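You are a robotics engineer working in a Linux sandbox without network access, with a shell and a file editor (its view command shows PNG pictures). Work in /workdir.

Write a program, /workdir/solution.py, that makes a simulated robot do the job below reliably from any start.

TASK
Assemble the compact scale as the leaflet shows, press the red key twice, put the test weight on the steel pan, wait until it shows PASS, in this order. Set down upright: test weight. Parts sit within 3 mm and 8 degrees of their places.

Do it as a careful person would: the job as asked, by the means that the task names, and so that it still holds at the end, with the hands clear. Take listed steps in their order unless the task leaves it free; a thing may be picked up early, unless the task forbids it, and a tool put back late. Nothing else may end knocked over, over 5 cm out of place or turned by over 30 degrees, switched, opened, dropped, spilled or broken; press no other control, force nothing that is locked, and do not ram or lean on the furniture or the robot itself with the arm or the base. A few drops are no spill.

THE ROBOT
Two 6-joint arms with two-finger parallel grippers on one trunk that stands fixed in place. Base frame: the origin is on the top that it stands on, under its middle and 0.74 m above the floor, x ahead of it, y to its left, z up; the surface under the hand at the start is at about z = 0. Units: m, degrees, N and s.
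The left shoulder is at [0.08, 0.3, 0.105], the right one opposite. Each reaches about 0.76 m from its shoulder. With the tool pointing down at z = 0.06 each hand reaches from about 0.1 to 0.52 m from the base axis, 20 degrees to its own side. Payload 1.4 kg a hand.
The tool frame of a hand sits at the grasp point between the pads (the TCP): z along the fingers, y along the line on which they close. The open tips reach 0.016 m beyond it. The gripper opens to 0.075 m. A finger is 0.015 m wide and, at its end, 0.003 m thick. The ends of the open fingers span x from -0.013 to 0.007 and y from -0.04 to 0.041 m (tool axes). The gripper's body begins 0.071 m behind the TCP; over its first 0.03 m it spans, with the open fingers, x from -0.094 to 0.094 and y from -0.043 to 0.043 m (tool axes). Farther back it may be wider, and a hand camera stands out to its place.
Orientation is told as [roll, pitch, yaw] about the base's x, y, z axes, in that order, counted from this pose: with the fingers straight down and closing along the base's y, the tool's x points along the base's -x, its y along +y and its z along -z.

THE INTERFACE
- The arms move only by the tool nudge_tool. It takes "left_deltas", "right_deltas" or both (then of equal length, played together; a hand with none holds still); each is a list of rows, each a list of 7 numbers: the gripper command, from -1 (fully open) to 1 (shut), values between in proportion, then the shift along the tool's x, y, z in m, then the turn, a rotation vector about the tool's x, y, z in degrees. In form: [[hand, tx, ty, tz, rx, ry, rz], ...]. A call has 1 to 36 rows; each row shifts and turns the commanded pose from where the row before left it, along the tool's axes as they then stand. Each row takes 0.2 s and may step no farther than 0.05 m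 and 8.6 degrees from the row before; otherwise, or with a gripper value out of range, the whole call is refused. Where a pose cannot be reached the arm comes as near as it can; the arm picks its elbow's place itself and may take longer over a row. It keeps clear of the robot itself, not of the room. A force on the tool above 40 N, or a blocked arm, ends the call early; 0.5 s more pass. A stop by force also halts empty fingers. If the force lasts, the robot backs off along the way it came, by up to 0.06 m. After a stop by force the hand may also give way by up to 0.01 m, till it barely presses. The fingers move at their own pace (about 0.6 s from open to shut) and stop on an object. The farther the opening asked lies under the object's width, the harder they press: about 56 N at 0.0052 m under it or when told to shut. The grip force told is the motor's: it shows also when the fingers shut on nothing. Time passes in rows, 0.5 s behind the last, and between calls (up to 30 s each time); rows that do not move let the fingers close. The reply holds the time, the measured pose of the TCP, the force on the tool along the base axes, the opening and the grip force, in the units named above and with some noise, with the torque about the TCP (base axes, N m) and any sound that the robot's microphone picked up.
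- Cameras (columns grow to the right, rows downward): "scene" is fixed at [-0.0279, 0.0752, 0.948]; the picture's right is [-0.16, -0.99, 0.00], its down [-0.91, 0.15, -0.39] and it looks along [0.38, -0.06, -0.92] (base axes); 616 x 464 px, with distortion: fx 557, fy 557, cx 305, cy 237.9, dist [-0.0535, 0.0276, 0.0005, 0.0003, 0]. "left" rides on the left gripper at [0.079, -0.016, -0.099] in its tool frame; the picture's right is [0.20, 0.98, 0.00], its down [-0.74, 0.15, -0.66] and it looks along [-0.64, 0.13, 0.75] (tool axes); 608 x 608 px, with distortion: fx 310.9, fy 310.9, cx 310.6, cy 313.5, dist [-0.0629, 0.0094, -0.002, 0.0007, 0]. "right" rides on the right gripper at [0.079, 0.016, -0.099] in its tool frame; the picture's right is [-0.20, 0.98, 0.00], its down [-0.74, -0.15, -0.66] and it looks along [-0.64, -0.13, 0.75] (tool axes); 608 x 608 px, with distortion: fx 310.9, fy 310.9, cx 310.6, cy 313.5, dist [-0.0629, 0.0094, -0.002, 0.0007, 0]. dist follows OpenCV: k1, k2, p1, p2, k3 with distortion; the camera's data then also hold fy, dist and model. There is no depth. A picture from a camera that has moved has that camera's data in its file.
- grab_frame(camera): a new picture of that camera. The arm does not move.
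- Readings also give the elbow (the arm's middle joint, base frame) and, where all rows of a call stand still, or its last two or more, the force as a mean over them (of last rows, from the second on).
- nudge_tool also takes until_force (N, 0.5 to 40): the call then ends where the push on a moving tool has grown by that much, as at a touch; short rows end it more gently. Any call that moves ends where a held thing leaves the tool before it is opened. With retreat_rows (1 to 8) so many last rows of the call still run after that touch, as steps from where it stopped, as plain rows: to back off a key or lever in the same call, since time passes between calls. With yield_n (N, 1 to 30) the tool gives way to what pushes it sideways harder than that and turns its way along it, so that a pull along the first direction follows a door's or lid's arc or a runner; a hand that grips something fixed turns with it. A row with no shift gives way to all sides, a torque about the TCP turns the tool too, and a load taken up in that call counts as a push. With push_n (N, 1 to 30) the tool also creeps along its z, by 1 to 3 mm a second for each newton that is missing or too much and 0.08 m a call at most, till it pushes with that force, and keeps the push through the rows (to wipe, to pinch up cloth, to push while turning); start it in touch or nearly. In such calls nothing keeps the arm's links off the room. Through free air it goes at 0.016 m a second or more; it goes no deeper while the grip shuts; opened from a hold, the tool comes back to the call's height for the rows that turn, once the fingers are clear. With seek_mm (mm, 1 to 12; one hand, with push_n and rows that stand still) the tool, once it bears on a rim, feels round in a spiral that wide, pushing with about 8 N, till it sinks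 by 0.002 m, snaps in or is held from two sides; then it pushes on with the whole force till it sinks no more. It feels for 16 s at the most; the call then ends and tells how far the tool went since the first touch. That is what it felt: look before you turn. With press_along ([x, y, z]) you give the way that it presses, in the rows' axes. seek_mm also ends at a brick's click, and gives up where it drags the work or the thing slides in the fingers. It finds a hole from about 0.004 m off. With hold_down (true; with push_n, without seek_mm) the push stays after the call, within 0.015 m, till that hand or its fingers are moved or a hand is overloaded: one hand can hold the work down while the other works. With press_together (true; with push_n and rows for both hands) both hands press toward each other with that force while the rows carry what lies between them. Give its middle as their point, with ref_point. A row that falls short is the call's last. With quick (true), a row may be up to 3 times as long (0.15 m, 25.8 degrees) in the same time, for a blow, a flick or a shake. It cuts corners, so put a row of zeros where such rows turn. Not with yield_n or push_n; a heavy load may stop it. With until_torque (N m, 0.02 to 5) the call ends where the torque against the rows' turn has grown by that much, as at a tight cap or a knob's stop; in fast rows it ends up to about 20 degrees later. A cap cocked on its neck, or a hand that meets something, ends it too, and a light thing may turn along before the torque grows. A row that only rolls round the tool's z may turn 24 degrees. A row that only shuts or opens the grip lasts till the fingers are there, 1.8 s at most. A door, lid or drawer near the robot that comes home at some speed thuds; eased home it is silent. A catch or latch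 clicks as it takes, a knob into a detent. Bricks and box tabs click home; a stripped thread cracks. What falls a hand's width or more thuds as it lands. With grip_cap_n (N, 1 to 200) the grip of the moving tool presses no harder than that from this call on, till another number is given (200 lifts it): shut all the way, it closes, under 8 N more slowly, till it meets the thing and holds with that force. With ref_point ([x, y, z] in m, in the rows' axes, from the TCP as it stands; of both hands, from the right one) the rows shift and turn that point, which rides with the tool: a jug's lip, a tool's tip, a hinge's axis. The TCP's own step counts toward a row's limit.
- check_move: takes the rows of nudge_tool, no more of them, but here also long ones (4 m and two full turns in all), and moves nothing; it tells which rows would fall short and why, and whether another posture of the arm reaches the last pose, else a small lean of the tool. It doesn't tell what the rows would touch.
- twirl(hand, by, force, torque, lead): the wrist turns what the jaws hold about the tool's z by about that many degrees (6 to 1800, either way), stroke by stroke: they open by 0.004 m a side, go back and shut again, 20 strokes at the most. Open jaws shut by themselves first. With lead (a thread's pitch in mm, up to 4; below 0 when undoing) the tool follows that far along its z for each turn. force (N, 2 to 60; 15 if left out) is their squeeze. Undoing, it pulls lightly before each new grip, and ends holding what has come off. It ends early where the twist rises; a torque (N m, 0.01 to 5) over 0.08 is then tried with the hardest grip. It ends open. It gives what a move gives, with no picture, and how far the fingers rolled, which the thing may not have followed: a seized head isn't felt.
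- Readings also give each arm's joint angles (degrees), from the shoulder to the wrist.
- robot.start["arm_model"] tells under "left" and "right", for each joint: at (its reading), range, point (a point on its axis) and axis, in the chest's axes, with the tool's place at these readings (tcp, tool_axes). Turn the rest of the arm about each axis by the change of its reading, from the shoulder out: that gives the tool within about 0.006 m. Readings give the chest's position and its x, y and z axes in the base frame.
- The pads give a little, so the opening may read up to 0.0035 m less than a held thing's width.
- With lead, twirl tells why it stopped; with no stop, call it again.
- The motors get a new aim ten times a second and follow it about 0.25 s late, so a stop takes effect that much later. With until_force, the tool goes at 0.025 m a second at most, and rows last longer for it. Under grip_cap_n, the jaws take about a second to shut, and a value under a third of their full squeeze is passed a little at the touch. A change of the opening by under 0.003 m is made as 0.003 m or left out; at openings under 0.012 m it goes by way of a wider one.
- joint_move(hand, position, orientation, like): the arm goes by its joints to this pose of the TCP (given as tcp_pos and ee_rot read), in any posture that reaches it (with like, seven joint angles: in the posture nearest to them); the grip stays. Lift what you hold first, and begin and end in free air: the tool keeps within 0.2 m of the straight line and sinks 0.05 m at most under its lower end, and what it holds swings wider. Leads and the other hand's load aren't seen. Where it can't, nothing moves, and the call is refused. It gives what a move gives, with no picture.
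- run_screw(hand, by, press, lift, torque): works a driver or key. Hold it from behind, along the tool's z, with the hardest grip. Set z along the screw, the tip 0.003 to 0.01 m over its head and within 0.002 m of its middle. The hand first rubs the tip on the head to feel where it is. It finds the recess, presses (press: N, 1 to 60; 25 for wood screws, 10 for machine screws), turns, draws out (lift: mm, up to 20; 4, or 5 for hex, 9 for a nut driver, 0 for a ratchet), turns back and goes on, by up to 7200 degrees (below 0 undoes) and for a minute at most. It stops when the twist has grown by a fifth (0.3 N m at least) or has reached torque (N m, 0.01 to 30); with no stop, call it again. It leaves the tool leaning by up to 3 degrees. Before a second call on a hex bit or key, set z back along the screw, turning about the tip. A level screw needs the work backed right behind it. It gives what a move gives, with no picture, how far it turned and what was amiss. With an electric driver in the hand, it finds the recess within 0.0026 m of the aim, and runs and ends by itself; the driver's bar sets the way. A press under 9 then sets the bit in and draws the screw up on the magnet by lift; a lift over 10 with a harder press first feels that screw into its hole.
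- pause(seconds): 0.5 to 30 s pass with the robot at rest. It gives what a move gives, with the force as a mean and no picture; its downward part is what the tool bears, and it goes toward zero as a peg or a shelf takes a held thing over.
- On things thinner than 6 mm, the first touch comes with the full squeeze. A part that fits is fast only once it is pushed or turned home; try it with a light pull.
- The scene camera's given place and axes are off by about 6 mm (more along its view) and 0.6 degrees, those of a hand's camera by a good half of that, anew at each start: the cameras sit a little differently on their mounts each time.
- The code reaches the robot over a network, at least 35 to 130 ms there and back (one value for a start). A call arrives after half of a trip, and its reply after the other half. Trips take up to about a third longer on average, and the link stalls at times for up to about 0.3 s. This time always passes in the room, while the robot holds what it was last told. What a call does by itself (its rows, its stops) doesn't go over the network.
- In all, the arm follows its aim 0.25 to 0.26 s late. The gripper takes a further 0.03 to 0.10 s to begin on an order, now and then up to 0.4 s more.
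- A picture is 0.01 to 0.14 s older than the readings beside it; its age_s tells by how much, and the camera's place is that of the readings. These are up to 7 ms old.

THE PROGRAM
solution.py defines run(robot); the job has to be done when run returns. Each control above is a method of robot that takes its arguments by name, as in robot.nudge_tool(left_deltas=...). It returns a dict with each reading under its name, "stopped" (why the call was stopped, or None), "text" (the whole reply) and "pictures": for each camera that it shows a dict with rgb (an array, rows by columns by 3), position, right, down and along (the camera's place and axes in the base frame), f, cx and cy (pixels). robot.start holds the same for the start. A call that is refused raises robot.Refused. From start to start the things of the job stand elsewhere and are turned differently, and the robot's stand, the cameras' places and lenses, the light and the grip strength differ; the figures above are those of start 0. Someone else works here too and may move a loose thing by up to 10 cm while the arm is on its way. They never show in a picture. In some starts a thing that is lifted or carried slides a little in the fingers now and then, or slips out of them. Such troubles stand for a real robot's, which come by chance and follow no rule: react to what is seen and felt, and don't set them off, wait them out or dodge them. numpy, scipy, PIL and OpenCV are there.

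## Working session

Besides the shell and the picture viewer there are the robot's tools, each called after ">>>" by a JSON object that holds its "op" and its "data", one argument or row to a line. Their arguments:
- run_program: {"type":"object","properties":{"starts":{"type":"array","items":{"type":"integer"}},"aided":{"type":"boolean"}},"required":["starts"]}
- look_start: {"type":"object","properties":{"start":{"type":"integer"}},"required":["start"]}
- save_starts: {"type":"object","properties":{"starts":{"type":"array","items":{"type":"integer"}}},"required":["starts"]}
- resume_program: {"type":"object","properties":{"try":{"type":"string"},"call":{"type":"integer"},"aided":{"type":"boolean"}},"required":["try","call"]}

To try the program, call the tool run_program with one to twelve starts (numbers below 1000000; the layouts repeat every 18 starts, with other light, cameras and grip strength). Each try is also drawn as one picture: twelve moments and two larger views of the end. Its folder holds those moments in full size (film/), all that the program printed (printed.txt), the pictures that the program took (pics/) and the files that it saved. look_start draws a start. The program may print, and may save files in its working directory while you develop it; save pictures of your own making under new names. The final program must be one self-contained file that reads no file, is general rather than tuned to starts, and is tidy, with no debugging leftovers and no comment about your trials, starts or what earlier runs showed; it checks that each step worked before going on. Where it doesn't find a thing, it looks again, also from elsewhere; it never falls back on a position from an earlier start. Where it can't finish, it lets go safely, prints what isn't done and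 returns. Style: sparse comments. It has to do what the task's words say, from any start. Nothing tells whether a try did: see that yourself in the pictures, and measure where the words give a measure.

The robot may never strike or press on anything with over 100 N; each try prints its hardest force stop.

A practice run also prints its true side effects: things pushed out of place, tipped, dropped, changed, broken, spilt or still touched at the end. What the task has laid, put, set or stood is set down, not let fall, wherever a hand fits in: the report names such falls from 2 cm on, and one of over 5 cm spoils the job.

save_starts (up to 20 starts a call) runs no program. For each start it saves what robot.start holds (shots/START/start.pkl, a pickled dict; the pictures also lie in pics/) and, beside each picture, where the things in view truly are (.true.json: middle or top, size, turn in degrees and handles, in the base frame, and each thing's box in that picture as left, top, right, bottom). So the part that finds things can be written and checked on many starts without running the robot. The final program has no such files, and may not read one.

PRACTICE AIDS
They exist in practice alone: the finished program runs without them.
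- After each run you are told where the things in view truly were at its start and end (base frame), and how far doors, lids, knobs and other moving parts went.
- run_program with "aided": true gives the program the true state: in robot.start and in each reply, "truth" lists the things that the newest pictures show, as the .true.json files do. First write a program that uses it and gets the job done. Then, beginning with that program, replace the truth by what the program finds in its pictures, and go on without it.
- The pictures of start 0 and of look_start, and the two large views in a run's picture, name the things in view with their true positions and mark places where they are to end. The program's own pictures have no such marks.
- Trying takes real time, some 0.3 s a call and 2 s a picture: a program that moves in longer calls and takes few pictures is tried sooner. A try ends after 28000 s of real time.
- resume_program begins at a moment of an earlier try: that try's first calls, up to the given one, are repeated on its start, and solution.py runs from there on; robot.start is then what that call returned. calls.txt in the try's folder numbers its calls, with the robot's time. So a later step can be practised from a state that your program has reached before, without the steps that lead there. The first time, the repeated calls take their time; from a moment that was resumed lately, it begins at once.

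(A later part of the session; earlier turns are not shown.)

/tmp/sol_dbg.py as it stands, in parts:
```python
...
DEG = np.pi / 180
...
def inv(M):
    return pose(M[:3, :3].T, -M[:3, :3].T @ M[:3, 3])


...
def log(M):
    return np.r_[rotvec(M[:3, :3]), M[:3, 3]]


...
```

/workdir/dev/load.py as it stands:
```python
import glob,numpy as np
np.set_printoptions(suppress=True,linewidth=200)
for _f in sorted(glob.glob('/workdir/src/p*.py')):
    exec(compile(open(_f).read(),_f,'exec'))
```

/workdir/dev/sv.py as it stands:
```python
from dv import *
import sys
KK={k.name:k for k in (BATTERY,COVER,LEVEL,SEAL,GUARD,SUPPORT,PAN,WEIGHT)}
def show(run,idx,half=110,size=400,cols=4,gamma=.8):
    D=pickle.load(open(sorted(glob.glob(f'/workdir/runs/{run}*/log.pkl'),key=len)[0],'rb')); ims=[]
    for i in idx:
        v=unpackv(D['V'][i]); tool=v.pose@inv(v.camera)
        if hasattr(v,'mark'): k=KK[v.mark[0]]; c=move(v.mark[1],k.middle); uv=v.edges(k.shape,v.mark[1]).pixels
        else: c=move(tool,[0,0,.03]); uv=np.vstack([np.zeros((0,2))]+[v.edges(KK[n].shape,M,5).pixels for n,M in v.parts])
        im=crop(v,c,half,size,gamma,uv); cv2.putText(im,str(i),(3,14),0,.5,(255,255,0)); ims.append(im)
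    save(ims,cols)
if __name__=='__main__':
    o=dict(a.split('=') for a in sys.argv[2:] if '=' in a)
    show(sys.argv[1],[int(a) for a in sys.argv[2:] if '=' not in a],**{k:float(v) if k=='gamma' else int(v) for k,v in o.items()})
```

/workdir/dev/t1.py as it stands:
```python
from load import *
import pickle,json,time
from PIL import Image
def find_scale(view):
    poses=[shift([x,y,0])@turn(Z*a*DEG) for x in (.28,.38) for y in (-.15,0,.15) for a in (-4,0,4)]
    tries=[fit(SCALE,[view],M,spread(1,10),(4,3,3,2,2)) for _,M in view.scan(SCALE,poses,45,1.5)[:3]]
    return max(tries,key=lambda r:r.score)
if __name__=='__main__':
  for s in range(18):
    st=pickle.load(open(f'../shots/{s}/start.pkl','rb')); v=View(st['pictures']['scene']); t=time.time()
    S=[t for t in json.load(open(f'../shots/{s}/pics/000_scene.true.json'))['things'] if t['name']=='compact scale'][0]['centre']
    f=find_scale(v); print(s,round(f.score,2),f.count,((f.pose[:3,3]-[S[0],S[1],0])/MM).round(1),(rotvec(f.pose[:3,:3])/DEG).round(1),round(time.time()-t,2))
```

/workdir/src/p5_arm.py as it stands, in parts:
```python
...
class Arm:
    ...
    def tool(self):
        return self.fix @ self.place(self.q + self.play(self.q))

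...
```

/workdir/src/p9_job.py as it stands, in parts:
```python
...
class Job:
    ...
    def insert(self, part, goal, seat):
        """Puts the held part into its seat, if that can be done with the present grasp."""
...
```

```bash
cd /workdir/dev; cat dv.py; cat > /tmp/a.py <<'E'
import sys; sys.path.insert(0,'/workdir/dev')
from sv import *
D=pickle.load(open('/workdir/runs/038_start55/log.pkl','rb'))
for i in range(112,124):
    v=D['V'][i]; tool=v['pose']@inv(v['camera'])
    tr={t['name']:np.round((np.array(t['centre'])-D['S'])*1000,1) for t in v['truth'] or []}
    print(i,v['call'],v['side'],np.round(tool[:3,3]*1000,1),np.round(tool[:3,2],2),np.round(v['joints']/DEG),{k:tr[k] for k in tr if k in('compact scale','test weight','steel pan')})
print(D['S'])
E
python3 /tmp/a.py; python3 sv.py 038_start55 116 117 118 119 half=220 size=500 cols=2
```

```text
from load import *
from t1 import find_scale
import pickle,time
def ori(arm,p,yaw,tilt,az=None):
    f=arm.foot[:3,3]
    az=np.arctan2(p[1]-f[1],p[0]-f[0]) if az is None else az*DEG
    return pose(rot(tilt*DEG*np.array([np.sin(az),-np.cos(az),0]))@rot(yaw*DEG*Z)@DOWN,p)
def go(arm,p,yaw,tilt,az=None):
    arm.fix=np.eye(4); q=arm.joints(ori(arm,np.array(p,float),yaw,tilt,az))
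    if arm.chain.margin(q)<2*DEG: print('UNREACH',arm.side,p,yaw,tilt); return False
    if not arm.allows([q]): print('SELF',p,yaw,tilt); return False
    return arm.run([q,q])
def pack(v,**k):
    return dict(pic=dict(rgb=v.image.astype(np.uint8),f=v.focal[0],fy=v.focal[1],cx=v.centre[0],cy=v.centre[1],dist=v.dist,position=v.pose[:3,3],right=v.pose[:3,0],down=v.pose[:3,1],along=v.pose[:3,2]),side=v.arm.side,joints=v.joints,tool=v.pose@inv(v.arm.camera),width=v.arm.width,**k)
def setup(robot,L):
    f=find_scale(View(robot.start['pictures']['scene'])); S=f.pose; base=inv(pose(rot(Z*rotvec(S[:3,:3])[2]),S[:3,3]*[1,1,0]))
    arms=[Arm(robot,s,base) for s in SIDES]; park=[a.q.copy() for a in arms]
    for a,sg,pk in zip(arms,(1,-1),park):
        for p,yaw,tilt,az in (((0,.04,.135),-80,20,-40),((-.04,-.0,.12),-140,15,-70),((0,-.02,.11),-30,25,-60),((.03,.03,.135),40,25,0),((.05,0,.11),10,10,-40),((0,0,.11),-90,25,-100)):
            if go(a,[p[0],p[1]*sg,p[2]],yaw*sg,tilt,az*sg):
                v=a.look(); before=v.pose; t=time.time(); ok=a.register(v); d=log(inv(before@inv(a.camera))@v.pose@inv(a.camera))
                print(a.side,ok,round(v.score,2),(d[:3]/DEG).round(2),(d[3:]/MM).round(1),round(time.time()-t,1)); L.append(pack(v,tag='cal'))
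        a.run([pk])
    return arms,park
def unpack(l): return View(l['pic'])
def dots(v,uv,S=2,col=(255,0,255),im=None,gamma=1.0,r=10):
    if im is None: im=cv2.resize((255*(v.image/255)**gamma).astype(np.uint8),None,fx=S,fy=S,interpolation=cv2.INTER_CUBIC)
    for u in uv: cv2.circle(im,tuple(((u+.5)*S*16-8).round().astype(int)),r,col,-1,cv2.LINE_AA,4)
    return im
def save(ims,cols,name='a'):
    h=max(i.shape[0] for i in ims); w=max(i.shape[1] for i in ims); W=np.zeros((h*((len(ims)+cols-1)//cols),w*cols,3),np.uint8)
    for j,i in enumerate(ims): W[(j//cols)*h:(j//cols)*h+i.shape[0],(j%cols)*w:(j%cols)*w+i.shape[1]]=i
    cv2.imwrite(f'/workdir/v/{name}.png',W[...,::-1])
def ortho(v,M,u0,u1,v0,v1,res,gamma=1.0,grid=10):
    """picture of plane z=0 of frame M; columns x, rows y (mm)"""
    U,V=np.meshgrid(np.arange(u0,u1,res),np.arange(v0,v1,res)); im=v.sample(v.project(move(M,np.stack([U,V,0*U],-1)*MM)))
    im=(255*(im/255)**gamma).astype(np.uint8)
    if grid:
      for u in range(int(np.ceil(u0/grid))*grid,u1,grid):
        for w in range(int(np.ceil(v0/grid))*grid,v1,grid):
            cv2.circle(im,(int(round((u-u0)/res)),int(round((w-v0)/res))),2 if u==0 or w==0 else 1,(255,0,0) if u==0 or w==0 else (255,255,0),-1)
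    return im
def loadviews(f):
    out=[]
    for d in pickle.load(open(f,'rb')):
        v=View.__new__(View); v.__dict__=d; out.append(v)
    return out
def stack(Vs,M,u0,u1,v0,v1,res,gamma=1.0,grid=10,maxd=9):
    U,V=np.meshgrid(np.arange(u0,u1,res),np.arange(v0,v1,res)); P=move(M,np.stack([U,V,0*U],-1)*MM); A=[]
    for v in Vs:
        uv=v.project(P); ok=v.shows(uv)&(v.flatten(P)[1]<maxd)&(v.flatten(P)[1]>.03)
        if ok.mean()>.05: im=v.sample(uv).astype(np.float16); im[~ok]=np.nan; A.append(im)
    A=np.sort(np.array(A),0); n=np.isfinite(A).sum(0); im=np.nan_to_num(np.take_along_axis(A,(n//2)[None],0)[0]).astype(np.float32)
    im=(255*(im/255)**gamma).astype(np.uint8)
    for u in range(int(np.ceil(u0/grid))*grid,u1,grid):
        for w in range(int(np.ceil(v0/grid))*grid,v1,grid):
            cv2.circle(im,(int(round((u-u0)/res)),int(round((w-v0)/res))),2 if u%(5*grid)==0 and w%(5*grid)==0 else 1,(255,0,0) if u%(5*grid)==0 or w%(5*grid)==0 else (255,255,0),-1)
    return im
def fixed(base):
    robot=[solid(circle(60),0,600)]+[c for y in (-300,300) for c in (solid(rectangle(60,y,40,102),0,20),solid(circle(52)+[60,y],0,110))]
    return [solid(rectangle(0,0,135,260),0,9),BODY,*PEGS,*FITTINGS,*[move(base,c) for c in robot],*LEAFLET]
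def visit(arm,tools,terrain):
    arm.fix=np.eye(4)
    for M in tools:
        way=route(arm,M,terrain,skin(arm.opening,arm.side))
        if way is not None:
            arm.run(way+[way[-1]]); return True
    return False
def packv(v,**k):
    d={a:b for a,b in v.__dict__.items() if a not in('arm','image','covered')}; d['side']=v.arm.side; d['camera']=v.arm.camera
    d['png']=cv2.imencode('.png',v.image.astype(np.uint8))[1]; d['cov']=cv2.imencode('.png',v.covered)[1]; d.update(k); return d
def unpackv(d):
    v=View.__new__(View); v.__dict__=dict(d); v.image=cv2.imdecode(d['png'],-1).astype(np.float32); v.covered=cv2.imdecode(d['cov'],-1); return v
import glob
def dataset(runs=('009_start0','010_start*')):
    for r in runs:
        for f in sorted(glob.glob(f'/workdir/runs/{r}/log.pkl')):
            D=pickle.load(open(f,'rb')); D['name']=f.split('/')[-2]; yield D
def crop(v,c,half,size=300,gamma=.8,uv=()):
    u=v.project(c); S=size/(2*half); U,W=np.meshgrid(np.arange(size)/S-half+u[0],np.arange(size)/S-half+u[1])
    im=cv2.remap(v.image,U.astype(np.float32),W.astype(np.float32),cv2.INTER_CUBIC); im=(255*(np.clip(im,0,255)/255)**gamma).astype(np.uint8)
    for p in uv: cv2.circle(im,tuple(((p-u+half)*S*16).round().astype(int)),12,(255,0,255),-1,cv2.LINE_AA,4)
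    return im
112 438 left [-96.5 -10.9  70.4] [ 0.    0.01 -1.  ] [ 70.  20.  92.  66.  90. -72.] {'steel pan': array([-4.,  0., 50.]), 'test weight': array([ -96., -235.,   42.]), 'compact scale': array([ 0.,  0., 30.])}
113 443 right [ -83.1 -248.   124.3] [-0.01  0.25 -0.97] [ 10. -14. 116.  75.  74. -31.] {'steel pan': array([-4.,  0., 50.]), 'test weight': array([ -96., -235.,   42.]), 'compact scale': array([ 0.,  0., 30.])}
114 446 right [ -99.2 -232.3  127.2] [ 0.18 -0.18 -0.97] [ 23. -22. 121.  76. 102.  61.] {'steel pan': array([-4.,  0., 50.]), 'test weight': array([ -96., -235.,   42.]), 'compact scale': array([ 0.,  0., 30.])}
115 452 right [ -93.  -233.    94.9] [-0.07 -0.12 -0.99] [ 32.  -5. 119.  74.  91. -30.] {'steel pan': array([-4.,  0., 50.]), 'test weight': array([ -96., -235.,   42.]), 'compact scale': array([ 0.,  0., 30.])}
116 456 right [ -94.9 -232.3   54. ] [-0.07 -0.13 -0.99] [ 33.  -3. 126.  65.  92. -30.] {'steel pan': array([-4.,  0., 50.]), 'test weight': array([ -96., -235.,   42.]), 'compact scale': array([ 0.,  0., 30.])}
117 458 right [ -91.2 -228.7   80.5] [-0.06 -0.12 -0.99] [ 33.  -4. 121.  70.  91. -30.] {'steel pan': array([-4.,  0., 50.]), 'test weight': array([ -92., -231.,   69.]), 'compact scale': array([ 0.,  0., 30.])}
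118 467 right [ -7.    1.6 104.4] [ 0.13 -0.03 -0.99] [  59.   21.   86.   71.   95. -108.] {'steel pan': array([-5., 27., 50.]), 'test weight': array([-3.,  1., 88.]), 'compact scale': array([ 0., 28., 30.])}
119 470 right [ -6.7   0.9 109.4] [ 0.14 -0.03 -0.99] [  59.   21.   85.   71.   95. -108.] {'steel pan': array([-5., 27., 50.]), 'test weight': array([-3.,  0., 93.]), 'compact scale': array([ 0., 28., 30.])}
120 472 right [ -6.8   0.6 104.4] [ 0.14 -0.03 -0.99] [  59.   21.   86.   70.   95. -108.] {'steel pan': array([-5., 27., 50.]), 'test weight': array([-3.,  0., 88.]), 'compact scale': array([ 0., 28., 30.])}
121 474 right [ -6.8   0.6 104.1] [ 0.14 -0.03 -0.99] [  59.   21.   86.   70.   95. -108.] {'steel pan': array([-5., 27., 50.]), 'test weight': array([-3.,  0., 88.]), 'compact scale': array([ 0., 28., 30.])}
122 479 right [-16.5  -9.2 172. ] [ 0.02  0.25 -0.97] [ 53.  14.  79.  75.  80. -88.] {'steel pan': array([-5., 27., 50.]), 'test weight': array([  28., -147.,   28.]), 'compact scale': array([ 0., 28., 30.])}
123 482 right [ -4.4 -17.  170. ] [ 0.17  0.18 -0.97] [43. 19. 72. 74. 87. 41.] {'steel pan': array([-5., 27., 50.]), 'test weight': array([  28., -147.,   28.]), 'compact scale': array([ 0., 28., 30.])}
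[0.318 0.002 0.   ]
```

View /workdir/v/a.png

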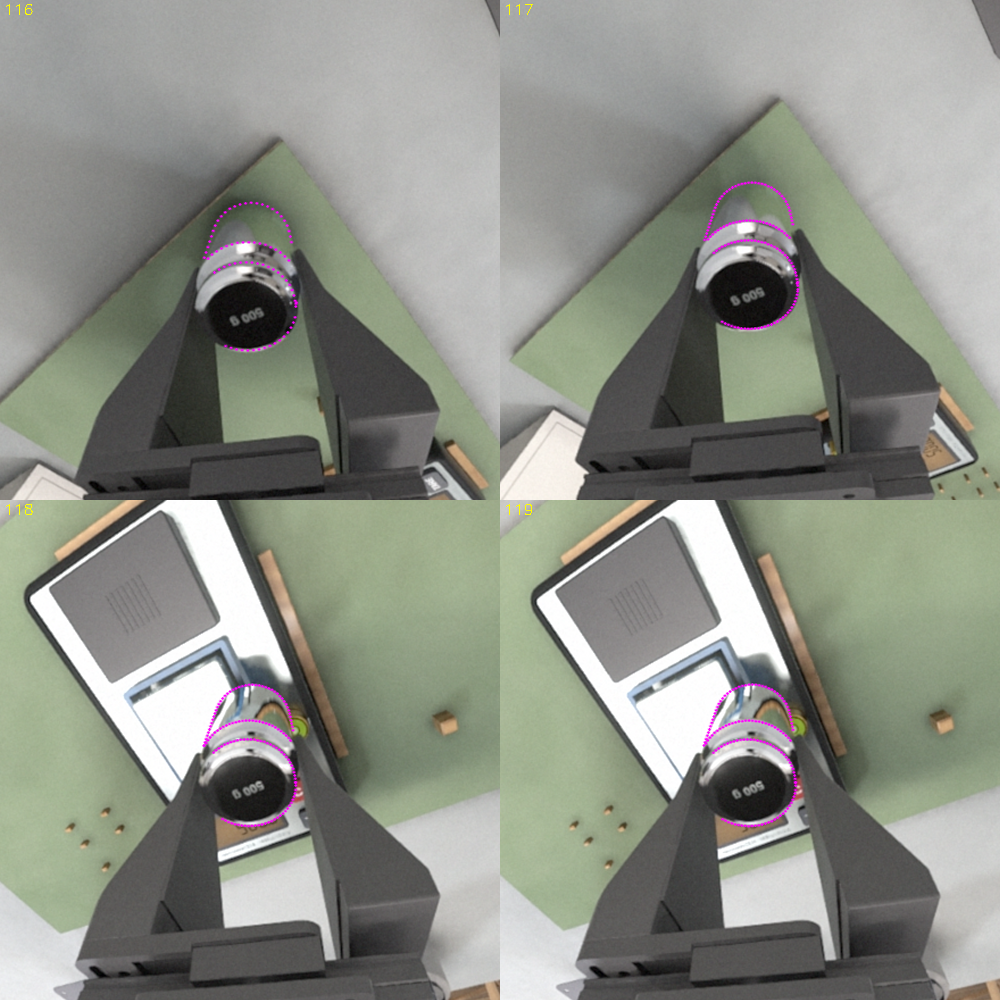

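```bash
cd /workdir; awk '/DONE.*steel pan/{f=1} f' runs/038_start53/log.txt | cut -c1-250 | head -70
```

```text
c475 v126 DONE steel pan
c481 v127    align [-0.3 0.3 0.3] [0.1 0.0 -0.1]
c482 v127 pressing 4 [-1.3 0.6 -6.5] [0.7 -1.4 6.3] click
c486 v128 display CAL ['CAL']
c490 v129    align [-0.7 0.8 0.2] [0.2 0.2 -0.1]
c491 v129 pressing 4 [-1.8 1.5 -6.7] [0.7 0.1 6.0] click
c495 v130 display SOOO ['SOOO']
c503 v132 inspect test weight 0.75 262 [0.2 -0.1 0.7] err[-0.1 -0.1 1.1] tilt 0
c503 v132 PLAN test weight right 0.13 False 38.00 14.00 [-6.2 0.6 100.8] [0.1 -0.0 -1.0]
c508 v132    align [0.6 -0.7 0.1] [-0.3 -0.1 -0.4]
c509 v133 hover True 0.76 135 [-0.1 0.2 0.0] [0.2 -0.7 0.1]
c510 v133    align [-0.5 -0.6 -1.1] [-0.1 0.1 -0.2]
c510 v133 down [-0.1 -0.1 0.2 -0.5 0.7 1.0]
c512 v133 shut 37.40 38.00 51.10
c515 v135   wide 0.25 0.31
c515 v135 held True 0.97 0.25 28 [0.1 0.8 0.0 0.2 -0.4 0.4] 33.00 err[1.7 0.4 24.7] tilt 2
c519 v135    align [-2.7 -16.1 3.7] [-3.5 0.7 -0.2]
c521 v135    align [-2.7 -11.3 2.1] [-2.2 0.4 -0.4]
c523 v135    align [1.4 5.1 2.9] [1.2 -0.5 0.2]
c525 v135    align [0.9 4.3 2.7] [1.2 -0.5 -0.1]
c526 v136   wide 0.23 0.21
c526 v136 held False 0.42 0.23 26 [-0.1 0.1 -0.0 0.1 0.1 0.3] 33.20 err[25.8 -9.7 9.9] tilt 57
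c526 v136 off [-1.1 4.2 0.1] [1.0 -0.1 0.0]
c528 v136    align [0.7 0.8 1.9] [0.2 -0.1 0.1]
c529 v137   wide 0.24 0.10
c529 v137 held False 0.43 0.24 27 [-0.0 -0.0 0.0 -0.0 -0.2 1.7] 33.20 err[24.5 -8.3 12.1] tilt 57
c529 v137 off [0.7 0.8 1.9] [0.2 -0.1 -0.0]
c531 v137    align [1.8 -1.7 3.8] [-0.3 -0.5 -0.4]
c533 v137    align [1.3 -1.4 3.1] [-0.4 -0.5 -0.1]
c535 v137    align [1.0 -0.5 3.0] [0.2 -0.3 -0.2]
c536 v138   wide 0.24 0.15
c536 v138 held True 0.78 0.24 27 [-0.3 0.5 -0.0 0.0 -0.2 1.6] 33.20 err[23.4 -4.9 14.3] tilt 57
c536 v138 off [0.6 2.2 5.2] [0.3 -0.8 -0.0]
c537 v138    align [0.2 0.8 3.2] [0.3 -0.1 0.0]
c538 v138    align [0.1 0.8 3.1] [0.4 -0.1 0.0]
c539 v138    align [0.1 0.7 2.7] [0.3 -0.1 0.0]
c540 v139   wide 0.24 0.18
c540 v139 held False 0.45 0.24 27 [-0.2 0.6 -0.0 -0.1 0.1 2.0] 33.20 err[24.4 -7.8 11.0] tilt 58
c540 v139 off [0.5 -1.9 0.5] [0.3 0.4 0.0]
c544 v140   wide 0.18 0.26
c544 v140 held False 0.44 0.18 21 [-0.0 -0.8 -0.0 0.0 -0.1 1.3] 33.20 err[-7.7 23.7 10.6] tilt 60
c545 v140    align [1.3 -2.6 5.0] [-0.5 -1.0 -0.4]
c546 v140    align [1.0 -1.9 4.9] [-0.3 -1.0 0.1]
c547 v140    align [0.9 -1.3 4.2] [-0.1 -0.8 0.2]
c548 v140    align [1.4 -0.7 4.0] [-0.0 -0.5 -0.2]
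c550 v140 aside [4.0 -130.0 9.0]
c551 v140 !! nudge_tool None [('right hand out of reach, approached as far as the arm can', "row 1 (row 1: the arm can't take that pose from this posture; short by 0.0 m and 3.0 degrees)")]
c551 v140 SAYS ["right hand out of reach, approached as far as the arm can: row 1 (row 1: the arm can't take that pose from this posture; short by 0.0 m and 3.0 degree"] []
c558 v142 inspect test weight 0.21 71 [2.5 -0.6 1.3] err[-5.5 20.4 15.3] tilt 90
c558 v142 ASTRAY the test weight is not where it was
c589 v151 flat test weight 0.67 err[-0.8 1.6 -0.2] tilt 90
c601 v155 search [4.0 -130.0 30.0] 4
c601 v155 found test weight 0.67 err[-0.8 1.6 -0.2] tilt 90
c607 v157 SEATED steel pan 0.93 [0.7 -0.8 0.6] [-0.1 0.1 0.4] 0.93 [0.7 -0.8 0.6] err[-1.3 2.2 1.1] tilt 0
c607 v157 DONE steel pan
c613 v159 inspect test weight 0.68 230 [-0.0 -0.2 0.2] err[-0.8 1.4 -0.0] tilt 90
c613 v159 PLAN test weight right 10.18 True 38.00 14.00 [5.7 -130.0 35.2] [-0.0 -0.3 -1.0]
c618 v159    align [1.0 0.2 -0.5] [0.2 -0.2 -0.0]
c619 v160 hover True 0.65 136 [0.7 -0.2 0.8] [1.3 -1.4 -2.0]
c620 v160    align [-0.6 -1.1 -0.6] [-0.4 0.3 0.1]
c620 v160 down [0.3 -0.3 -0.2 -0.7 -0.8 0.9]
c622 v160 shut 37.40 38.00 51.10
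c625 v162 held True 0.99 0.79 139 [-0.0 -0.1 -0.1 -0.1 0.1 0.2] 37.40 err[-1.0 2.1 0.9] tilt 90
c628 v163 held False 0.58 0.82 145 [0.0 0.0 0.1 -0.2 0.1 0.4] 37.40 err[-2.4 -0.8 0.3] tilt 88
c630 v163    align [-0.1 -0.8 0.9] [-0.1 -0.2 0.1]
c632 v163 aside [37.0 -130.0 27.8]
c640 v165 inspect test weight 0.64 217 [0.8 -1.0 0.3] err[-1.2 1.0 -0.4] tilt 90
c640 v165 PLAN test weight right 5.91 True 38.00 14.00 [4.0 -135.7 43.9] [0.7 -0.0 -0.7]
c645 v165    align [0.6 -0.2 -0.7] [-0.2 -0.0 -0.1]
c646 v166 hover True 0.68 161 [0.1 -0.2 0.7] [1.5 0.2 -0.7]
```

```bash
cd /workdir; cat src/p1_geom.py src/p2_kin.py src/p3_vision.py
```

```text
import contextlib
import copy
import itertools
from collections import namedtuple
from functools import partial

import cv2
import numpy as np
from scipy.spatial.transform import Rotation

MM = 1e-3
DEG = np.pi / 180
X, Y, Z = np.eye(3)
DOWN = np.diag([-1.0, 1.0, -1.0])
SIDES = ("left", "right")


class Failed(Exception):
    """A step did not work."""


# ---------------------------------------------------------------- geometry

def rot(vector):
    return cv2.Rodrigues(np.asarray(vector, float))[0]


def rotvec(R):
    return Rotation.from_matrix(R).as_rotvec()


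def pose(R=np.eye(3), t=(0, 0, 0)):
    M = np.eye(4)
    M[:3, :3], M[:3, 3] = R, t
    return M


def shift(t):
    return pose(t=t)


def turn(vector):
    return pose(rot(vector))


def inv(M):
    return pose(M[:3, :3].T, -M[:3, :3].T @ M[:3, 3])


def move(M, points):
    return np.asarray(points) @ M[:3, :3].T + M[:3, 3]


def exp(d):
    return pose(rot(d[:3]), d[3:])


def log(M):
    return np.r_[rotvec(M[:3, :3]), M[:3, 3]]


def adjoint(M):
    """Takes a twist [turn, shift] from the frame M to its parent."""
    R = M[:3, :3]
    return np.block([[R, np.zeros((3, 3))], [np.cross(M[:3, 3], R.T).T, R]])


def spread(degrees, millimetres):
    """Covariance of a twist."""
    return np.diag(np.r_[np.ones(3) * degrees * DEG, np.ones(3) * millimetres * MM] ** 2)


def unit(v):
    return v / (np.linalg.norm(v, axis=-1, keepdims=True) + 1e-12)


def norm(v):
    return np.linalg.norm(v, axis=-1)


def wrap(angle):
    return (angle + np.pi) % (2 * np.pi) - np.pi


def aligning(a, b):
    """The smallest rotation that takes direction a to direction b."""
    axis = np.cross(a, b)
    return rot(unit(axis) * np.arctan2(norm(axis), a @ b))


def rectangle(x, y, a, b, r=0.0):
    signs = [(1, 1), (-1, 1), (-1, -1), (1, -1)]
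    arc = np.linspace(0, np.pi / 2, 5 if r else 1)
    return np.array([[x + sx * (a - r) + r * np.cos(t + k * np.pi / 2),
                      y + sy * (b - r) + r * np.sin(t + k * np.pi / 2)]
                     for k, (sx, sy) in enumerate(signs) for t in arc])


def circle(r, n=36):
    t = np.arange(n) * 2 * np.pi / n
    return r * np.c_[np.cos(t), np.sin(t)]


def solid(outline, *heights):
    """Corners in metres of a prism that is given in millimetres."""
    return np.vstack([np.c_[outline, np.full(len(outline), z)] for z in heights]) * MM


def lathe(*profile):
    """Corners of a round solid; its profile is pairs of radius and height in millimetres."""
    return np.vstack([solid(circle(r), z) for r, z in profile])

# ---------------------------------------------------------------- kinematics

class Chain:
    """Closed-form kinematics of one arm. Joint angles are in radians."""

    def __init__(self, model, chest):
        used = [0, 1, 3, 4, 5, 6]
        self.low, self.high = np.array(model["range"])[used].T * DEG
        self.home = np.array(model["at"])[used] * DEG
        self.points = np.array(model["point"])[used] + chest
        self.axes = unit(np.array(model["axis"])[used])
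        self.tool = pose(Rotation.from_matrix(np.array(model["tool_axes"]).T).as_matrix(), model["tcp"] + chest)
        straight = self.home * [0, 1, 1, 1, 0, 0] + [0, 0, 0, 0, np.pi / 2, 0]
        self.tool, self.points, self.axes = self.frames(straight)
        self.home = straight
        self.signs = np.sign([self.axes[0, 2], self.axes[4, 0], self.axes[5, 2]])
        wrist = self.points[5] + self.axes[5] * ((self.points[4] - self.points[5]) @ self.axes[5])
        self.wrist = move(inv(self.tool), wrist)
        flat = (np.vstack([self.points[:4], wrist]) @ [1, 0, 1j])
        self.shoulder = flat[1] - flat[0].real
        self.links = np.diff(flat[1:])
        self.pitch = np.arctan2(-self.tool[0, 2], -self.tool[2, 2])

    def frames(self, q):
        M, points, axes = np.eye(4), [], []
        for point, axis, angle in zip(self.points, self.axes, q - self.home):
            points.append(move(M, point))
            axes.append(M[:3, :3] @ axis)
            R = rot(axis * angle)
            M = M @ pose(R, point - R @ point)
        return M @ self.tool, np.array(points), np.array(axes)

    def forward(self, q):
        return self.frames(q)[0]

    def jacobian(self, q):
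        """Turn and shift of the tool in base axes for each joint."""
        M, points, axes = self.frames(q)
        return np.vstack([axes.T, np.cross(axes, M[:3, 3] - points).T])

    def solve(self, M):
        """Joint angles for one pose or an array of poses; NaN beyond reach."""
        R = M[..., :3, :3]
        wrist = M[..., :3, 3] + R @ self.wrist
        ground = (wrist - self.points[0]) @ [1, 1j, 0]
        heading = np.angle(ground)
        level = (R[..., 0, :] + 1j * R[..., 1, :]) * np.exp(-1j * heading)[..., None]
        pitch = np.arctan2(-level[..., 2].real, -R[..., 2, 2])
        side = np.arcsin(np.clip(level[..., 2].imag, -1, 1))
        ahead = level.real * np.cos(pitch)[..., None] - R[..., 2, :] * np.sin(pitch)[..., None]
        roll = np.arctan2(-ahead[..., 1], -ahead[..., 0])
        total = pitch - self.pitch
        upper, fore, last = self.links
        reach = np.abs(ground) + 1j * wrist[..., 2] - self.shoulder - last * np.exp(-1j * total)
        cosine = (np.abs(reach) ** 2 - abs(upper) ** 2 - abs(fore) ** 2) / (2 * abs(upper) * abs(fore))
        bend = np.arccos(np.where(np.abs(cosine) < 1, cosine, np.nan))
        second = bend + np.angle(fore / upper)
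        first = np.angle((upper + fore * np.exp(-1j * second)) * np.conj(reach))
        change = [heading * self.signs[0], first, second, total - first - second,
                  side * self.signs[1], roll * self.signs[2]]
        return self.home + np.stack(change, -1)

    def margin(self, q):
        """Distance to the nearest joint limit."""
        return np.nan_to_num(np.minimum(q - self.low, self.high - q).min(-1), nan=-1.0)



# ---------------------------------------------------------------- vision

# Colour weights: the inside of an outline is higher in this channel than its outside.
LIGHT = np.array([0.33, 0.34, 0.33])
BLUE = np.array([-0.7, 0.0, 0.7])
RED = np.array([0.7, -0.35, -0.35])
YELLOW = np.array([0.35, 0.35, -0.7])
DARK = np.array([1.5, -4.0, 1.6])
GREEN = np.array([-0.8, 1.6, -0.8])
LIME = np.array([-0.6, 0.9, -0.3])
ANY = np.zeros(3)

Edges = namedtuple("Edges", "points pixels normals colours")
Fit = namedtuple("Fit", "pose score count information")
NOTHING = Fit(np.eye(4), 0.0, 0, np.zeros((6, 6)))


class Shape:
    """Convex solids that form one silhouette, or lie in layers along z, and convex marks that face away from z = 0.

    Of a sleeve round the z axis only the side towards the camera counts. A glossy shape may also look white.
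    """

    def __init__(self, solids, marks=(), layered=False, sleeve=False, glossy=False):
        self.solids, self.marks = list(solids), list(marks)
        self.layered, self.sleeve, self.glossy = layered, sleeve, glossy


class View:
    """A picture, the camera's pose and the pixels that are known to be covered."""

    def __init__(self, picture):
        self.image = picture["rgb"].astype(np.float32)
        self.size = np.array(self.image.shape[1::-1])
        self.focal = np.array([picture["f"], picture.get("fy", picture["f"])])
        self.centre = np.array([picture["cx"], picture["cy"]])
        self.dist = np.array(picture.get("dist", np.zeros(5)), float)
        axes = np.array([picture["right"], picture["down"], picture["along"]]).T
        self.pose = pose(Rotation.from_matrix(axes).as_matrix(), picture["position"])
        self.covered = np.zeros(self.image.shape[:2], np.uint8)

    def flatten(self, points):
        local = move(inv(self.pose), points)
        depth = np.maximum(local[..., 2:], 0.01)
        return local[..., :2] / depth, depth[..., 0]

    def ahead(self, corners, M):
        """The part of a convex solid at pose M that lies in front of the camera."""
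        depth = move(inv(self.pose) @ M, corners)[:, 2] - 0.02
        front, back = depth > 0, depth <= 0
        if front.all() or back.all():
            return corners
        share = (depth[front, None] / (depth[front, None] - depth[back]))[..., None]
        return np.vstack([corners[front], *(corners[front, None] * (1 - share) + corners[back] * share)])

    def distort(self, flat):
        k1, k2, p1, p2, k3 = self.dist
        x, y = flat[..., 0], flat[..., 1]
        r = np.minimum(x * x + y * y, 3.0)
        gain = 1 + r * (k1 + r * (k2 + r * k3))
        bent = [x * gain + 2 * p1 * x * y + p2 * (r + 2 * x * x), y * gain + p1 * (r + 2 * y * y) + 2 * p2 * x * y]
        return np.stack(bent, -1) * self.focal + self.centre

    def project(self, points):
        return self.distort(self.flatten(points)[0])

    def shows(self, pixels):
        inside = ((pixels > 3) & (pixels < self.size - 4)).all(-1)
        index = np.clip(pixels, 0, self.size - 1).round().astype(int)
        return inside & (self.covered[index[..., 1], index[..., 0]] == 0)

    def sample(self, pixels, image=None):
        return cv2.remap(self.image if image is None else image, pixels.astype(np.float32), None,
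                         cv2.INTER_LINEAR, borderMode=cv2.BORDER_REPLICATE)

    def without(self, solids, border=3):
        """This view with the given convex solids covered."""
        other = copy.copy(self)
        other.covered = self.covered.copy()
        for corners in solids:
            flat, depth = self.flatten(self.ahead(corners, np.eye(4)))
            if depth.max() > 0.02:
                hull = cv2.convexHull(np.clip(flat, -4, 4).astype(np.float32))[:, 0]
                rim = np.linspace(hull, np.roll(hull, -1, 0), 6, axis=1).reshape(-1, 2)
                rim = [self.distort(rim).round().astype(np.int32)]
                cv2.fillPoly(other.covered, rim, 1)
                cv2.polylines(other.covered, rim, True, 1, 2 * border + 1)
        return other

    def edges(self, shape, M, step=3.0):
        """Evenly spaced points on the visible outlines of a shape at pose M."""
        eye = move(inv(M), self.pose[:3, 3])
        pieces = shape.solids + [mark for mark in shape.marks if eye[2] / mark[0][-1, 2] > 1]
        ends, sides = [], []
        for corners, _ in pieces:
            corners = self.ahead(corners, M)
            flat, depth = self.flatten(move(M, corners))
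            hull = cv2.convexHull((flat * 300).astype(np.float32), returnPoints=False)[:, 0]
            ends.append(np.c_[corners / depth[:, None], 1 / depth, flat][hull])
            sides.append(len(hull))
        first, last = np.vstack(ends), np.vstack([np.roll(e, -1, 0) for e in ends])
        owner = np.repeat(np.arange(len(pieces)), sides)
        along = (last - first)[:, 4:]
        outward = unit(along[:, ::-1] * [1, -1])
        run = np.r_[0, np.cumsum(norm(along) * self.focal[0])]
        at = np.arange(step / 2, run[-1], step)
        side = np.searchsorted(run, at, "right") - 1
        mixed = first[side] + (last - first)[side] * ((at - run[side]) / np.diff(run)[side])[:, None]
        flat = mixed[:, 4:]
        pixels = self.distort(flat)
        keep = self.shows(pixels) & (mixed[:, 3] < 40) & (norm(flat) < 1.6)
        if len(shape.solids) > 1:
            beyond = (flat + outward[side] * 1.5 / self.focal[0]) @ outward.T - (first[:, 4:] * outward).sum(1)
            inside = np.maximum.reduceat(beyond, np.r_[0, np.cumsum(sides)[:-1]], 1)[:, :len(shape.solids)] < 0
            if shape.layered:
                distances = np.array([abs(eye[2] - corners[:, 2].mean()) for corners, _ in pieces])
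                inside &= distances[:len(shape.solids)] < distances[owner[side], None]
            keep &= ~inside.any(1) | (owner[side] >= len(shape.solids))
        tangent = self.distort(flat + 1e-4 * unit(along)[side]) - pixels
        colours = np.array([colour for _, colour in pieces])[owner[side]]
        points = mixed[:, :3] / mixed[:, 3:4]
        if shape.sleeve:
            keep &= (unit(points[:, :2]) * unit((eye - points)[:, :2])).sum(1) > -0.15
        found = points, pixels, unit(tangent[:, ::-1] * [1, -1]), colours
        return Edges(*[a[keep] for a in found])

    def search(self, edges, radius, glossy):
        """Distance along each normal to the likeliest edge, and that edge's contrast."""
        steps = np.arange(-radius - 1.5, radius + 1.6, 0.5)
        line = edges.pixels[:, None] + steps[:, None] * edges.normals[:, None]
        aside = edges.normals[:, None, ::-1] * [1, -1]
        profile = (self.sample(line - aside) + self.sample(line) + self.sample(line + aside)) / 3
        change = (profile[:, :-4] + profile[:, 1:-3] - profile[:, 3:-1] - profile[:, 4:]) / 2
        fall = contrast(change, edges.colours)
        if glossy:
            fall = np.maximum(fall, change @ LIGHT / 3 * (profile[:, :-4].min(-1) > 190))
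        steps, left, middle, right = steps[3:-3], fall[:, :-2], fall[:, 1:-1], fall[:, 2:]
        merit = np.sqrt(np.maximum(middle, 0)) * np.exp(-0.5 * (steps / radius) ** 2)
        merit *= (middle >= left) & (middle > right) & self.shows(line[:, 3:-3])
        best = np.arange(len(merit)), merit.argmax(1)
        bend = np.minimum(left[best] - 2 * middle[best] + right[best], -1e-6)
        offset = steps[best[1]] + 0.25 * np.clip((left[best] - right[best]) / bend, -1, 1)
        return offset, np.where(merit[best] > 0, middle[best], 0)

    def slopes(self, edges, M):
        """How far each edge point moves along its normal under a twist of the shape."""
        points = move(M, edges.points)
        change = self.project(points[:, None] + 1e-5 * M[:3, :3].T) - self.project(points)[:, None]
        gradient = (change * edges.normals[:, None]).sum(-1) / 1e-5
        return np.c_[np.cross(edges.points, gradient), gradient]

    def falls(self, blur):
        soft = cv2.GaussianBlur(self.image, (0, 0), blur)
        return [cv2.Sobel(soft, -1, *order) * (-blur / 4) for order in ((1, 0), (0, 1))]

    def agreement(self, falls, edges, at):
        """For each column of pixels, how well the picture shows the edges with their points there."""
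        fall = sum(self.sample(at, f) * n[:, None, None] for f, n in zip(falls, edges.normals.T))
        return (np.tanh(contrast(fall, edges.colours) / 12) * self.shows(at)).sum(0) / (len(at) + 5)

    def scan(self, shape, poses, radius, blur):
        """Slides each pose's outline over the picture; gives (score, pose), best first."""
        falls, span = self.falls(blur), np.arange(0, radius + 1, blur)
        span = np.r_[-span[:0:-1], span]
        slides = np.stack(np.meshgrid(span, span), -1).reshape(-1, 2)
        results = []
        for M in poses:
            edges = thinned(self.edges(shape, M), 120)
            if len(edges.points) < 8:
                continue
            score = self.agreement(falls, edges, edges.pixels[:, None] + slides)
            J = self.slopes(edges, M)[:, 3:] @ M[:2, :3].T
            d = np.linalg.solve(J.T @ J + np.eye(2), J.T @ edges.normals @ slides[score.argmax()])
            results.append((score.max(), shift([*d, 0]) @ M))
        return sorted(results, key=lambda result: -result[0])


def thinned(edges, count):
    return Edges(*[a[::len(a) // count + 1] for a in edges])


def contrast(fall, colours):
    signed = np.einsum("nsc,nc->ns", fall, colours)
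    blind = ~colours.any(1)
    signed[blind] = norm(fall[blind]) / 2
    return signed


def fit(shape, views, start, doubt, radii=(8, 6, 4, 3, 2, 2), prior=None):
    """Moves a shape onto the edges in the views; doubt is the covariance of the prior pose.

    Where there are several views, each may shift by a pixel or so on its own.
    """
    M, prior, count = start, start if prior is None else prior, len(views)
    stiffness = np.eye(6 + 2 * count) * (2.0 if count > 1 else 1e6)
    stiffness[:6, :6] = np.linalg.inv(doubt)
    shifts = np.zeros((count, 2))
    for radius in radii:
        seen = []
        for k, view in enumerate(views):
            edges = view.edges(shape, M)
            if len(edges.points):
                edges = edges._replace(pixels=edges.pixels + shifts[k])
                J = np.c_[view.slopes(edges, M), np.kron(np.eye(count)[k], edges.normals)]
                seen.append((*view.search(edges, radius, shape.glossy), J))
        if not seen:
            return NOTHING._replace(pose=M)
        offset, strength, J = (np.concatenate(a) for a in zip(*seen))
        pull, d = stiffness @ np.r_[log(inv(M) @ prior), -shifts.ravel()], np.zeros(len(stiffness))
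        for softness in (3, 1.5, 1, 1):
            weight = np.clip(strength / 20, 0, 1) / (1 + ((offset - J @ d) * 4 / radius / softness) ** 2)
            weight /= max(1.0, radius / 2) ** 2
            information = (J.T * weight) @ J
            d = np.linalg.solve(information + stiffness, (J.T * weight) @ offset + pull)
        M, shifts = M @ exp(d[:6]), shifts + d[6:].reshape(-1, 2)
    hits = (np.abs(offset - J @ d) < 0.9) & (strength > 5)
    return Fit(M, hits.mean(), int(hits.sum()), information[:6, :6])
```

```bash
cd /workdir; cat src/p7_find.py
```

```text
# ---------------------------------------------------------------- finding parts

SURE = 0.8
CELL = 2 * MM
GRID = np.stack(np.meshgrid(np.arange(-0.32, 0.15, CELL), np.arange(-0.46, 0.46, CELL), indexing="ij"), -1)
OVERHEAD = View(dict(rgb=np.zeros((200, 200, 3)), f=2000.0, cx=100, cy=100, right=X, down=-Y, along=-Z, position=2 * Z))


def find_scale(view):
    """The scale's pose in the base frame, from the scene camera."""
    poses = [pose(rot(Z * yaw * DEG), [x, y, 0]) for x in (0.28, 0.38) for y in (-0.15, 0, 0.15) for yaw in (-4, 0, 4)]
    tries = [fit(SCALE, [view], M, spread(1, 10), (4, 3, 3, 2, 2)) for _, M in view.scan(SCALE, poses, 45, 1.5)[:3]]
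    return max(tries, key=merit)


def floor(points):
    """Height of the board or the table."""
    return BOARD * (np.abs(points[..., :2]) < [0.135, 0.26]).all(-1)


GROUND = cv2.GaussianBlur(floor(GRID), (0, 0), 5)


def attitudes(kind, rest, step):
    """The part at rest on the plane z = 0 with its middle over the origin, turned all ways."""
    tipped = rot(Y * np.pi / 2) if rest == "lying" else np.eye(3)
    M = pose(tipped, -tipped @ kind.middle)
    M = shift(-move(M, kind.corners)[:, 2].min() * Z) @ M
    return [turn(Z * yaw * DEG) @ M for yaw in range(0, 360 if rest == "lying" else 1 if kind.round else 180, step)]


def unsigned(normals):
    return normals ** 2 / (np.abs(normals) + 1e-9)


def edge_map(views, heights, colour):
    """Outward normals, as complex numbers, of the outlines that the views agree on.

    A view sees the foot of a wall that faces it, and the top of one that faces away.
    """
    total, weights = np.zeros(GRID.shape[:2], complex), np.ones(GRID.shape[:2])
    for view, (height, facing) in itertools.product(views, zip(heights, (1, -1))):
        points = np.dstack([GRID, GROUND + height])
        pixels, sight = view.project(points), view.pose[:3, 3] - points
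        seen = cv2.erode((view.shows(pixels) & (norm(view.flatten(points)[0]) < 1.5)).astype(np.uint8), disc(2))
        weight = seen * sight[..., 2] ** 3 / norm(sight) ** 5
        image = view.sample(pixels, cv2.GaussianBlur(view.image, (0, 0), 1.0))
        fall = -(cv2.Sobel(image, -1, 0, 1) + 1j * cv2.Sobel(image, -1, 1, 0)) / 4
        if colour.any():
            fall = fall @ colour
            fall *= facing * (fall * np.conj(sight @ [1, 1j, 0])).real > 0
        else:
            fall = unsigned(fall @ np.c_[LIGHT, GREEN]).sum(-1)
        total += weight * fall / (np.abs(fall) + 15)
        weights += weight / 2
    return total / weights


def template(kind, M):
    """What edge_map shows of a part at the pose M. A lying mirror shows streaks along its axis."""
    colour, kernel = kind.shape.solids[0][1], np.zeros((61, 61), complex)
    for slim in (1, 0.7, 0.4) if abs(M[2, 2]) < 0.5 and not colour.any() else (1,):
        edges = OVERHEAD.edges(Shape([(c * [slim, slim, 1], tint) for c, tint in kind.shape.solids]), M, 1.0)
        normals = edges.normals @ [1, -1j]
        normals = normals * np.sign(edges.colours @ colour) if colour.any() else unsigned(normals)
        cells = (move(M, edges.points)[:, :2] / CELL).round().astype(int) + 30
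        np.add.at(kernel, tuple(cells.T), normals / len(cells))
    return kernel


def suspects(kind, views, rest, count):
    """Poses at which the part's outline from above best matches the views."""
    poses = attitudes(kind, rest, 10)
    heights = move(poses[0], kind.shape.solids[0][0])[:, 2]
    heights = [heights.mean()] * 2 if rest == "lying" else [heights.min(), heights.max()]
    field = edge_map(views, heights, kind.shape.solids[0][1])
    responses = np.array([sum(cv2.filter2D(np.float32(part(field)), -1, np.float32(part(kernel)))
                              for part in (np.real, np.imag)) for kernel in (template(kind, M) for M in poses)])
    best = cv2.GaussianBlur(responses.max(0), (0, 0), 0.8)
    peaks = np.argwhere((best == cv2.dilate(best, disc(5))) & (best > 0.05))
    return [shift([*GRID[i, j], 0]) @ poses[responses[:, i, j].argmax()]
            for i, j in sorted(peaks, key=lambda peak: -best[tuple(peak)])[:count]]


def restings(kind, M):
    """Ways in which a part that is seen from above like M may rest on the board, the table or both."""
    middle, corners = move(M, kind.middle), move(M, kind.corners)
    heights = floor(corners)
    poses = [shift(Z * height) @ M for height in np.unique(heights)[::-1]]
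    if len(poses) > 1:
        beyond = np.abs(middle[:2]) - [0.135, 0.26]
        out = np.eye(3)[beyond.argmax()] * np.sign(middle[beyond.argmax()])
        overhang = ((corners - middle) @ out).max() + beyond.max()
        lean = rot(np.cross(Z, out) * np.arcsin(min(BOARD / max(overhang, MM), 0.6)))
        edge = (middle - out * beyond.max()) * [1, 1, 0]
        poses.append(pose(lean, edge + BOARD * Z) @ shift(-edge) @ M)
    return poses


def clearest(views, kind, M, count):
    """The views that show most of the part, largest and with least glare."""
    points = move(M, kind.corners[::len(kind.corners) // 24 + 1])
    shown = np.array([view.shows(view.project(points)).mean() * (norm(view.flatten(points)[0]).max() < 1.5)
                      for view in views])
    sights = np.array([view.pose[:3, 3] for view in views]) - points.mean(0)
    merits = shown ** 2 * sights[:, 2] / norm(sights) ** 2 * (shown.max() > 0.55)
    if kind.shape.glossy:
        top = move(M, 0.3 * kind.middle + 0.7 * kind.shape.marks[0][0])[None]
        merits *= [1 - 0.8 * (view.sample(view.project(top)).min(-1) > 190).mean() for view in views]
    return [views[k] for k in np.argsort(-merits)[:count] if merits[k] > 0.3 * merits.max()]


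def upturned(views, M):
    """Whether the views show a level's brass foot where its lime top should be, or the reverse."""
    evidence = 0.0
    for view in views:
        facing = unit(view.pose[:3, 3] - M[:3, 3]) @ M[:3, 2]
        pixels = view.project(move(M, lathe((4.3, 15 * (facing > 0)))))
        if abs(facing) > 0.25 and view.shows(pixels).all():
            red, green, _ = np.median(view.sample(pixels[None])[0], 0)
            evidence += facing * ((green - red) / (green + red + 1) + 0.03)
    return evidence < 0


def measure(kind, views, M, upward=2.5):
    """Fits a resting part to the views; one that sinks into the floor is lifted and held there."""
    def fitted(start):
        about = adjoint(inv(start) @ shift(move(start, kind.middle)))
        return fit(kind.shape, views, start, about @ spread([4, 4, 8], [5, 5, upward]) @ about.T, (8, 6, 5, 4, 3, 2, 2))

    found = fitted(M)
    if (kind is SEAL and found.pose[2, 2] < 0) or (kind is LEVEL and upturned(views, found.pose)):
        found = fitted(found.pose @ shift(2 * kind.middle) @ turn(X * np.pi))
    middle = move(found.pose, kind.middle)
    sunk = floor(middle) + kind.size.min() / 2 - middle[2]
    return measure(kind, views, shift(sunk * Z) @ found.pose, 0.05) if sunk > 5 * MM and upward > 1 else found


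def polish(kind, views, M):
    """Fits a resting part to the views, and where that is poor tries the neighbourhood too."""
    best, before = measure(kind, views, M), 0.0
    while before + 0.03 < best.score < SURE:
        before, middle = best.score, move(best.pose, kind.middle)
        steps = [shift([*step, 0]) for step in circle(9 * MM, 8)]
        if "lying" in kind.rests:
            steps.append(shift(middle) @ turn(Z * np.pi) @ shift(-middle))
        best = max([best] + [measure(kind, views, step @ best.pose) for step in steps], key=merit)
    return best


def merit(found):
    return found.score * min(1.0, found.count / 40)


def detect(kind, views, hints=()):
    """The best fit of the kind anywhere in the views; hints are poses to be tried first."""
    def tried(method, poses):
        fits = [method(kind, clearest(views, kind, M, 4), M) for M in poses]
        return sorted((found for found in fits if clearest(views, kind, found.pose, 1)), key=merit, reverse=True)

    results = tried(measure, hints)
    if results and merit(results[0]) > kind.least + 0.15:
        return results[0]
    for rest in kind.rests:
        for seen in suspects(kind, views, rest, 8):
            middle = move(seen, kind.middle)
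            for quarter in range(4 if rest == "lying" and kind is not BATTERY else 1):
                results += tried(measure, restings(kind, shift(middle) @ turn(Z * quarter * np.pi / 2) @ shift(-middle) @ seen))
            results.sort(key=merit, reverse=True)
            if results and merit(results[0]) > SURE:
                return results[0]
    return max(tried(polish, [found.pose for found in results[:3]]), key=merit, default=NOTHING)


def perches(kind, terrain, centre):
    """Yields attitudes, each with the places near the centre at which the part sinks lowest in it."""
    span = np.arange(-92, 93, 4) * MM
    places = centre[:2] + np.stack(np.meshgrid(span, span), -1).reshape(-1, 2)
    cells, ground = np.ravel_multi_index(terrain.cells(places), terrain.CELLS), terrain.heights.ravel()
    for flat in (M for rest in kind.rests for M in attitudes(kind, rest, 12)):
        poses = [pose(lean @ flat[:3, :3]) @ shift(-kind.middle) for lean in leanings((7, 14, 22, 31, 41, 52, 65, 80), 45)]
        heights = []
        for crust in (np.float32(move(M, kind.crust)) for M in poses):
            offsets = (crust[:, :2] / MM).round().astype(int) @ [terrain.CELLS[1], 1]
            heights.append((ground.take(cells + offsets[:, None], mode="clip") - crust[:, 2:]).max(0))
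        lowest = np.min(heights, 0)
        for M, height in zip(poses, heights):
            if (height < lowest + 1.5 * MM).any():
                yield M, np.c_[places, height][height < lowest + 1.5 * MM]


def borne(kind, M, terrain):
    """Whether a part at the pose M touches the terrain without being sunk in it."""
    crust = move(M, kind.crust)
    gaps = [crust[:, 2] - heights[terrain.cells(crust)] for heights in (terrain.heights, terrain.widened[1])]
    return (gaps[0] < -6 * MM).mean() < 0.1 and gaps[1].min() < 5 * MM


def sinkage(kind, M, terrain):
    """How deep the foot of a part at the pose M lies in the terrain."""
    crust = move(M, kind.crust)
    foot = crust[crust[:, 2] < crust[:, 2].min() + MM]
    return np.median(terrain.heights[terrain.cells(foot)] - foot[:, 2])


def detect_fallen(kind, views, terrain, centre):
    """The best fit of the kind near the centre, lying on or against anything."""
    falls, guesses = [view.falls(2.5) for view in views], []
    for M, places in perches(kind, terrain, centre):
        scores = np.zeros(len(places))
        for view, fall in zip(views, falls):
            edges = thinned(view.edges(kind.shape, shift(places[norm(places - centre).argmin()]) @ M), 60)
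            if len(edges.points):
                scores += view.agreement(fall, edges, view.project(move(M, edges.points)[:, None] + places))
        guesses.append((scores.max(), shift(places[scores.argmax()]) @ M))
    guesses.sort(key=lambda guess: -guess[0])
    results = [measure(kind, views, M) for _, M in guesses[:25]]
    results += [polish(kind, views, r.pose) for r in sorted(results, key=merit)[-3:]]
    return max((found for found in results if borne(kind, found.pose, terrain)), key=merit, default=NOTHING)


GLYPHS = {"": "", "adef": "C", "abcefg": "A", "def": "L", "abefg": "P", "acdfg": "S", "abcdef": "O"}
SEGMENTS = dict(a=(5.8, 0), b=(2.9, -2.35), c=(-2.9, -2.35), d=(-5.8, 0), e=(-2.9, 2.35), f=(2.9, 2.35), g=(0, 0))


def read_display(view):
    """The four seven-segment characters on the display; 5 reads as S and 0 as O."""
    darkness = []
    for cell, (x, y) in itertools.product(range(4), SEGMENTS.values()):
        along, across = (X * 1.5, Y) if y else (Y * 0.8, X)
        grid = np.linspace(-1, 1, 7)[:, None, None] * along + np.linspace(-1.8, 1.8, 13)[:, None] * across
        pixels = view.project((grid + [x - 75.6, y + 18.05 - 7.48 * cell, 30.6]) * MM)
        if not view.shows(pixels).all():
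            return None
        profile = view.sample(pixels).mean((0, 2))
        darkness.append(1 - profile[4:9].min() / min(profile[:4].max(), profile[9:].max()))
    lit = np.reshape(darkness, (4, 7)) > max(0.04, 0.3 * np.sort(darkness)[-6])
    return "".join(GLYPHS.get("".join(itertools.compress(SEGMENTS, cell)), "?") for cell in lit)
```

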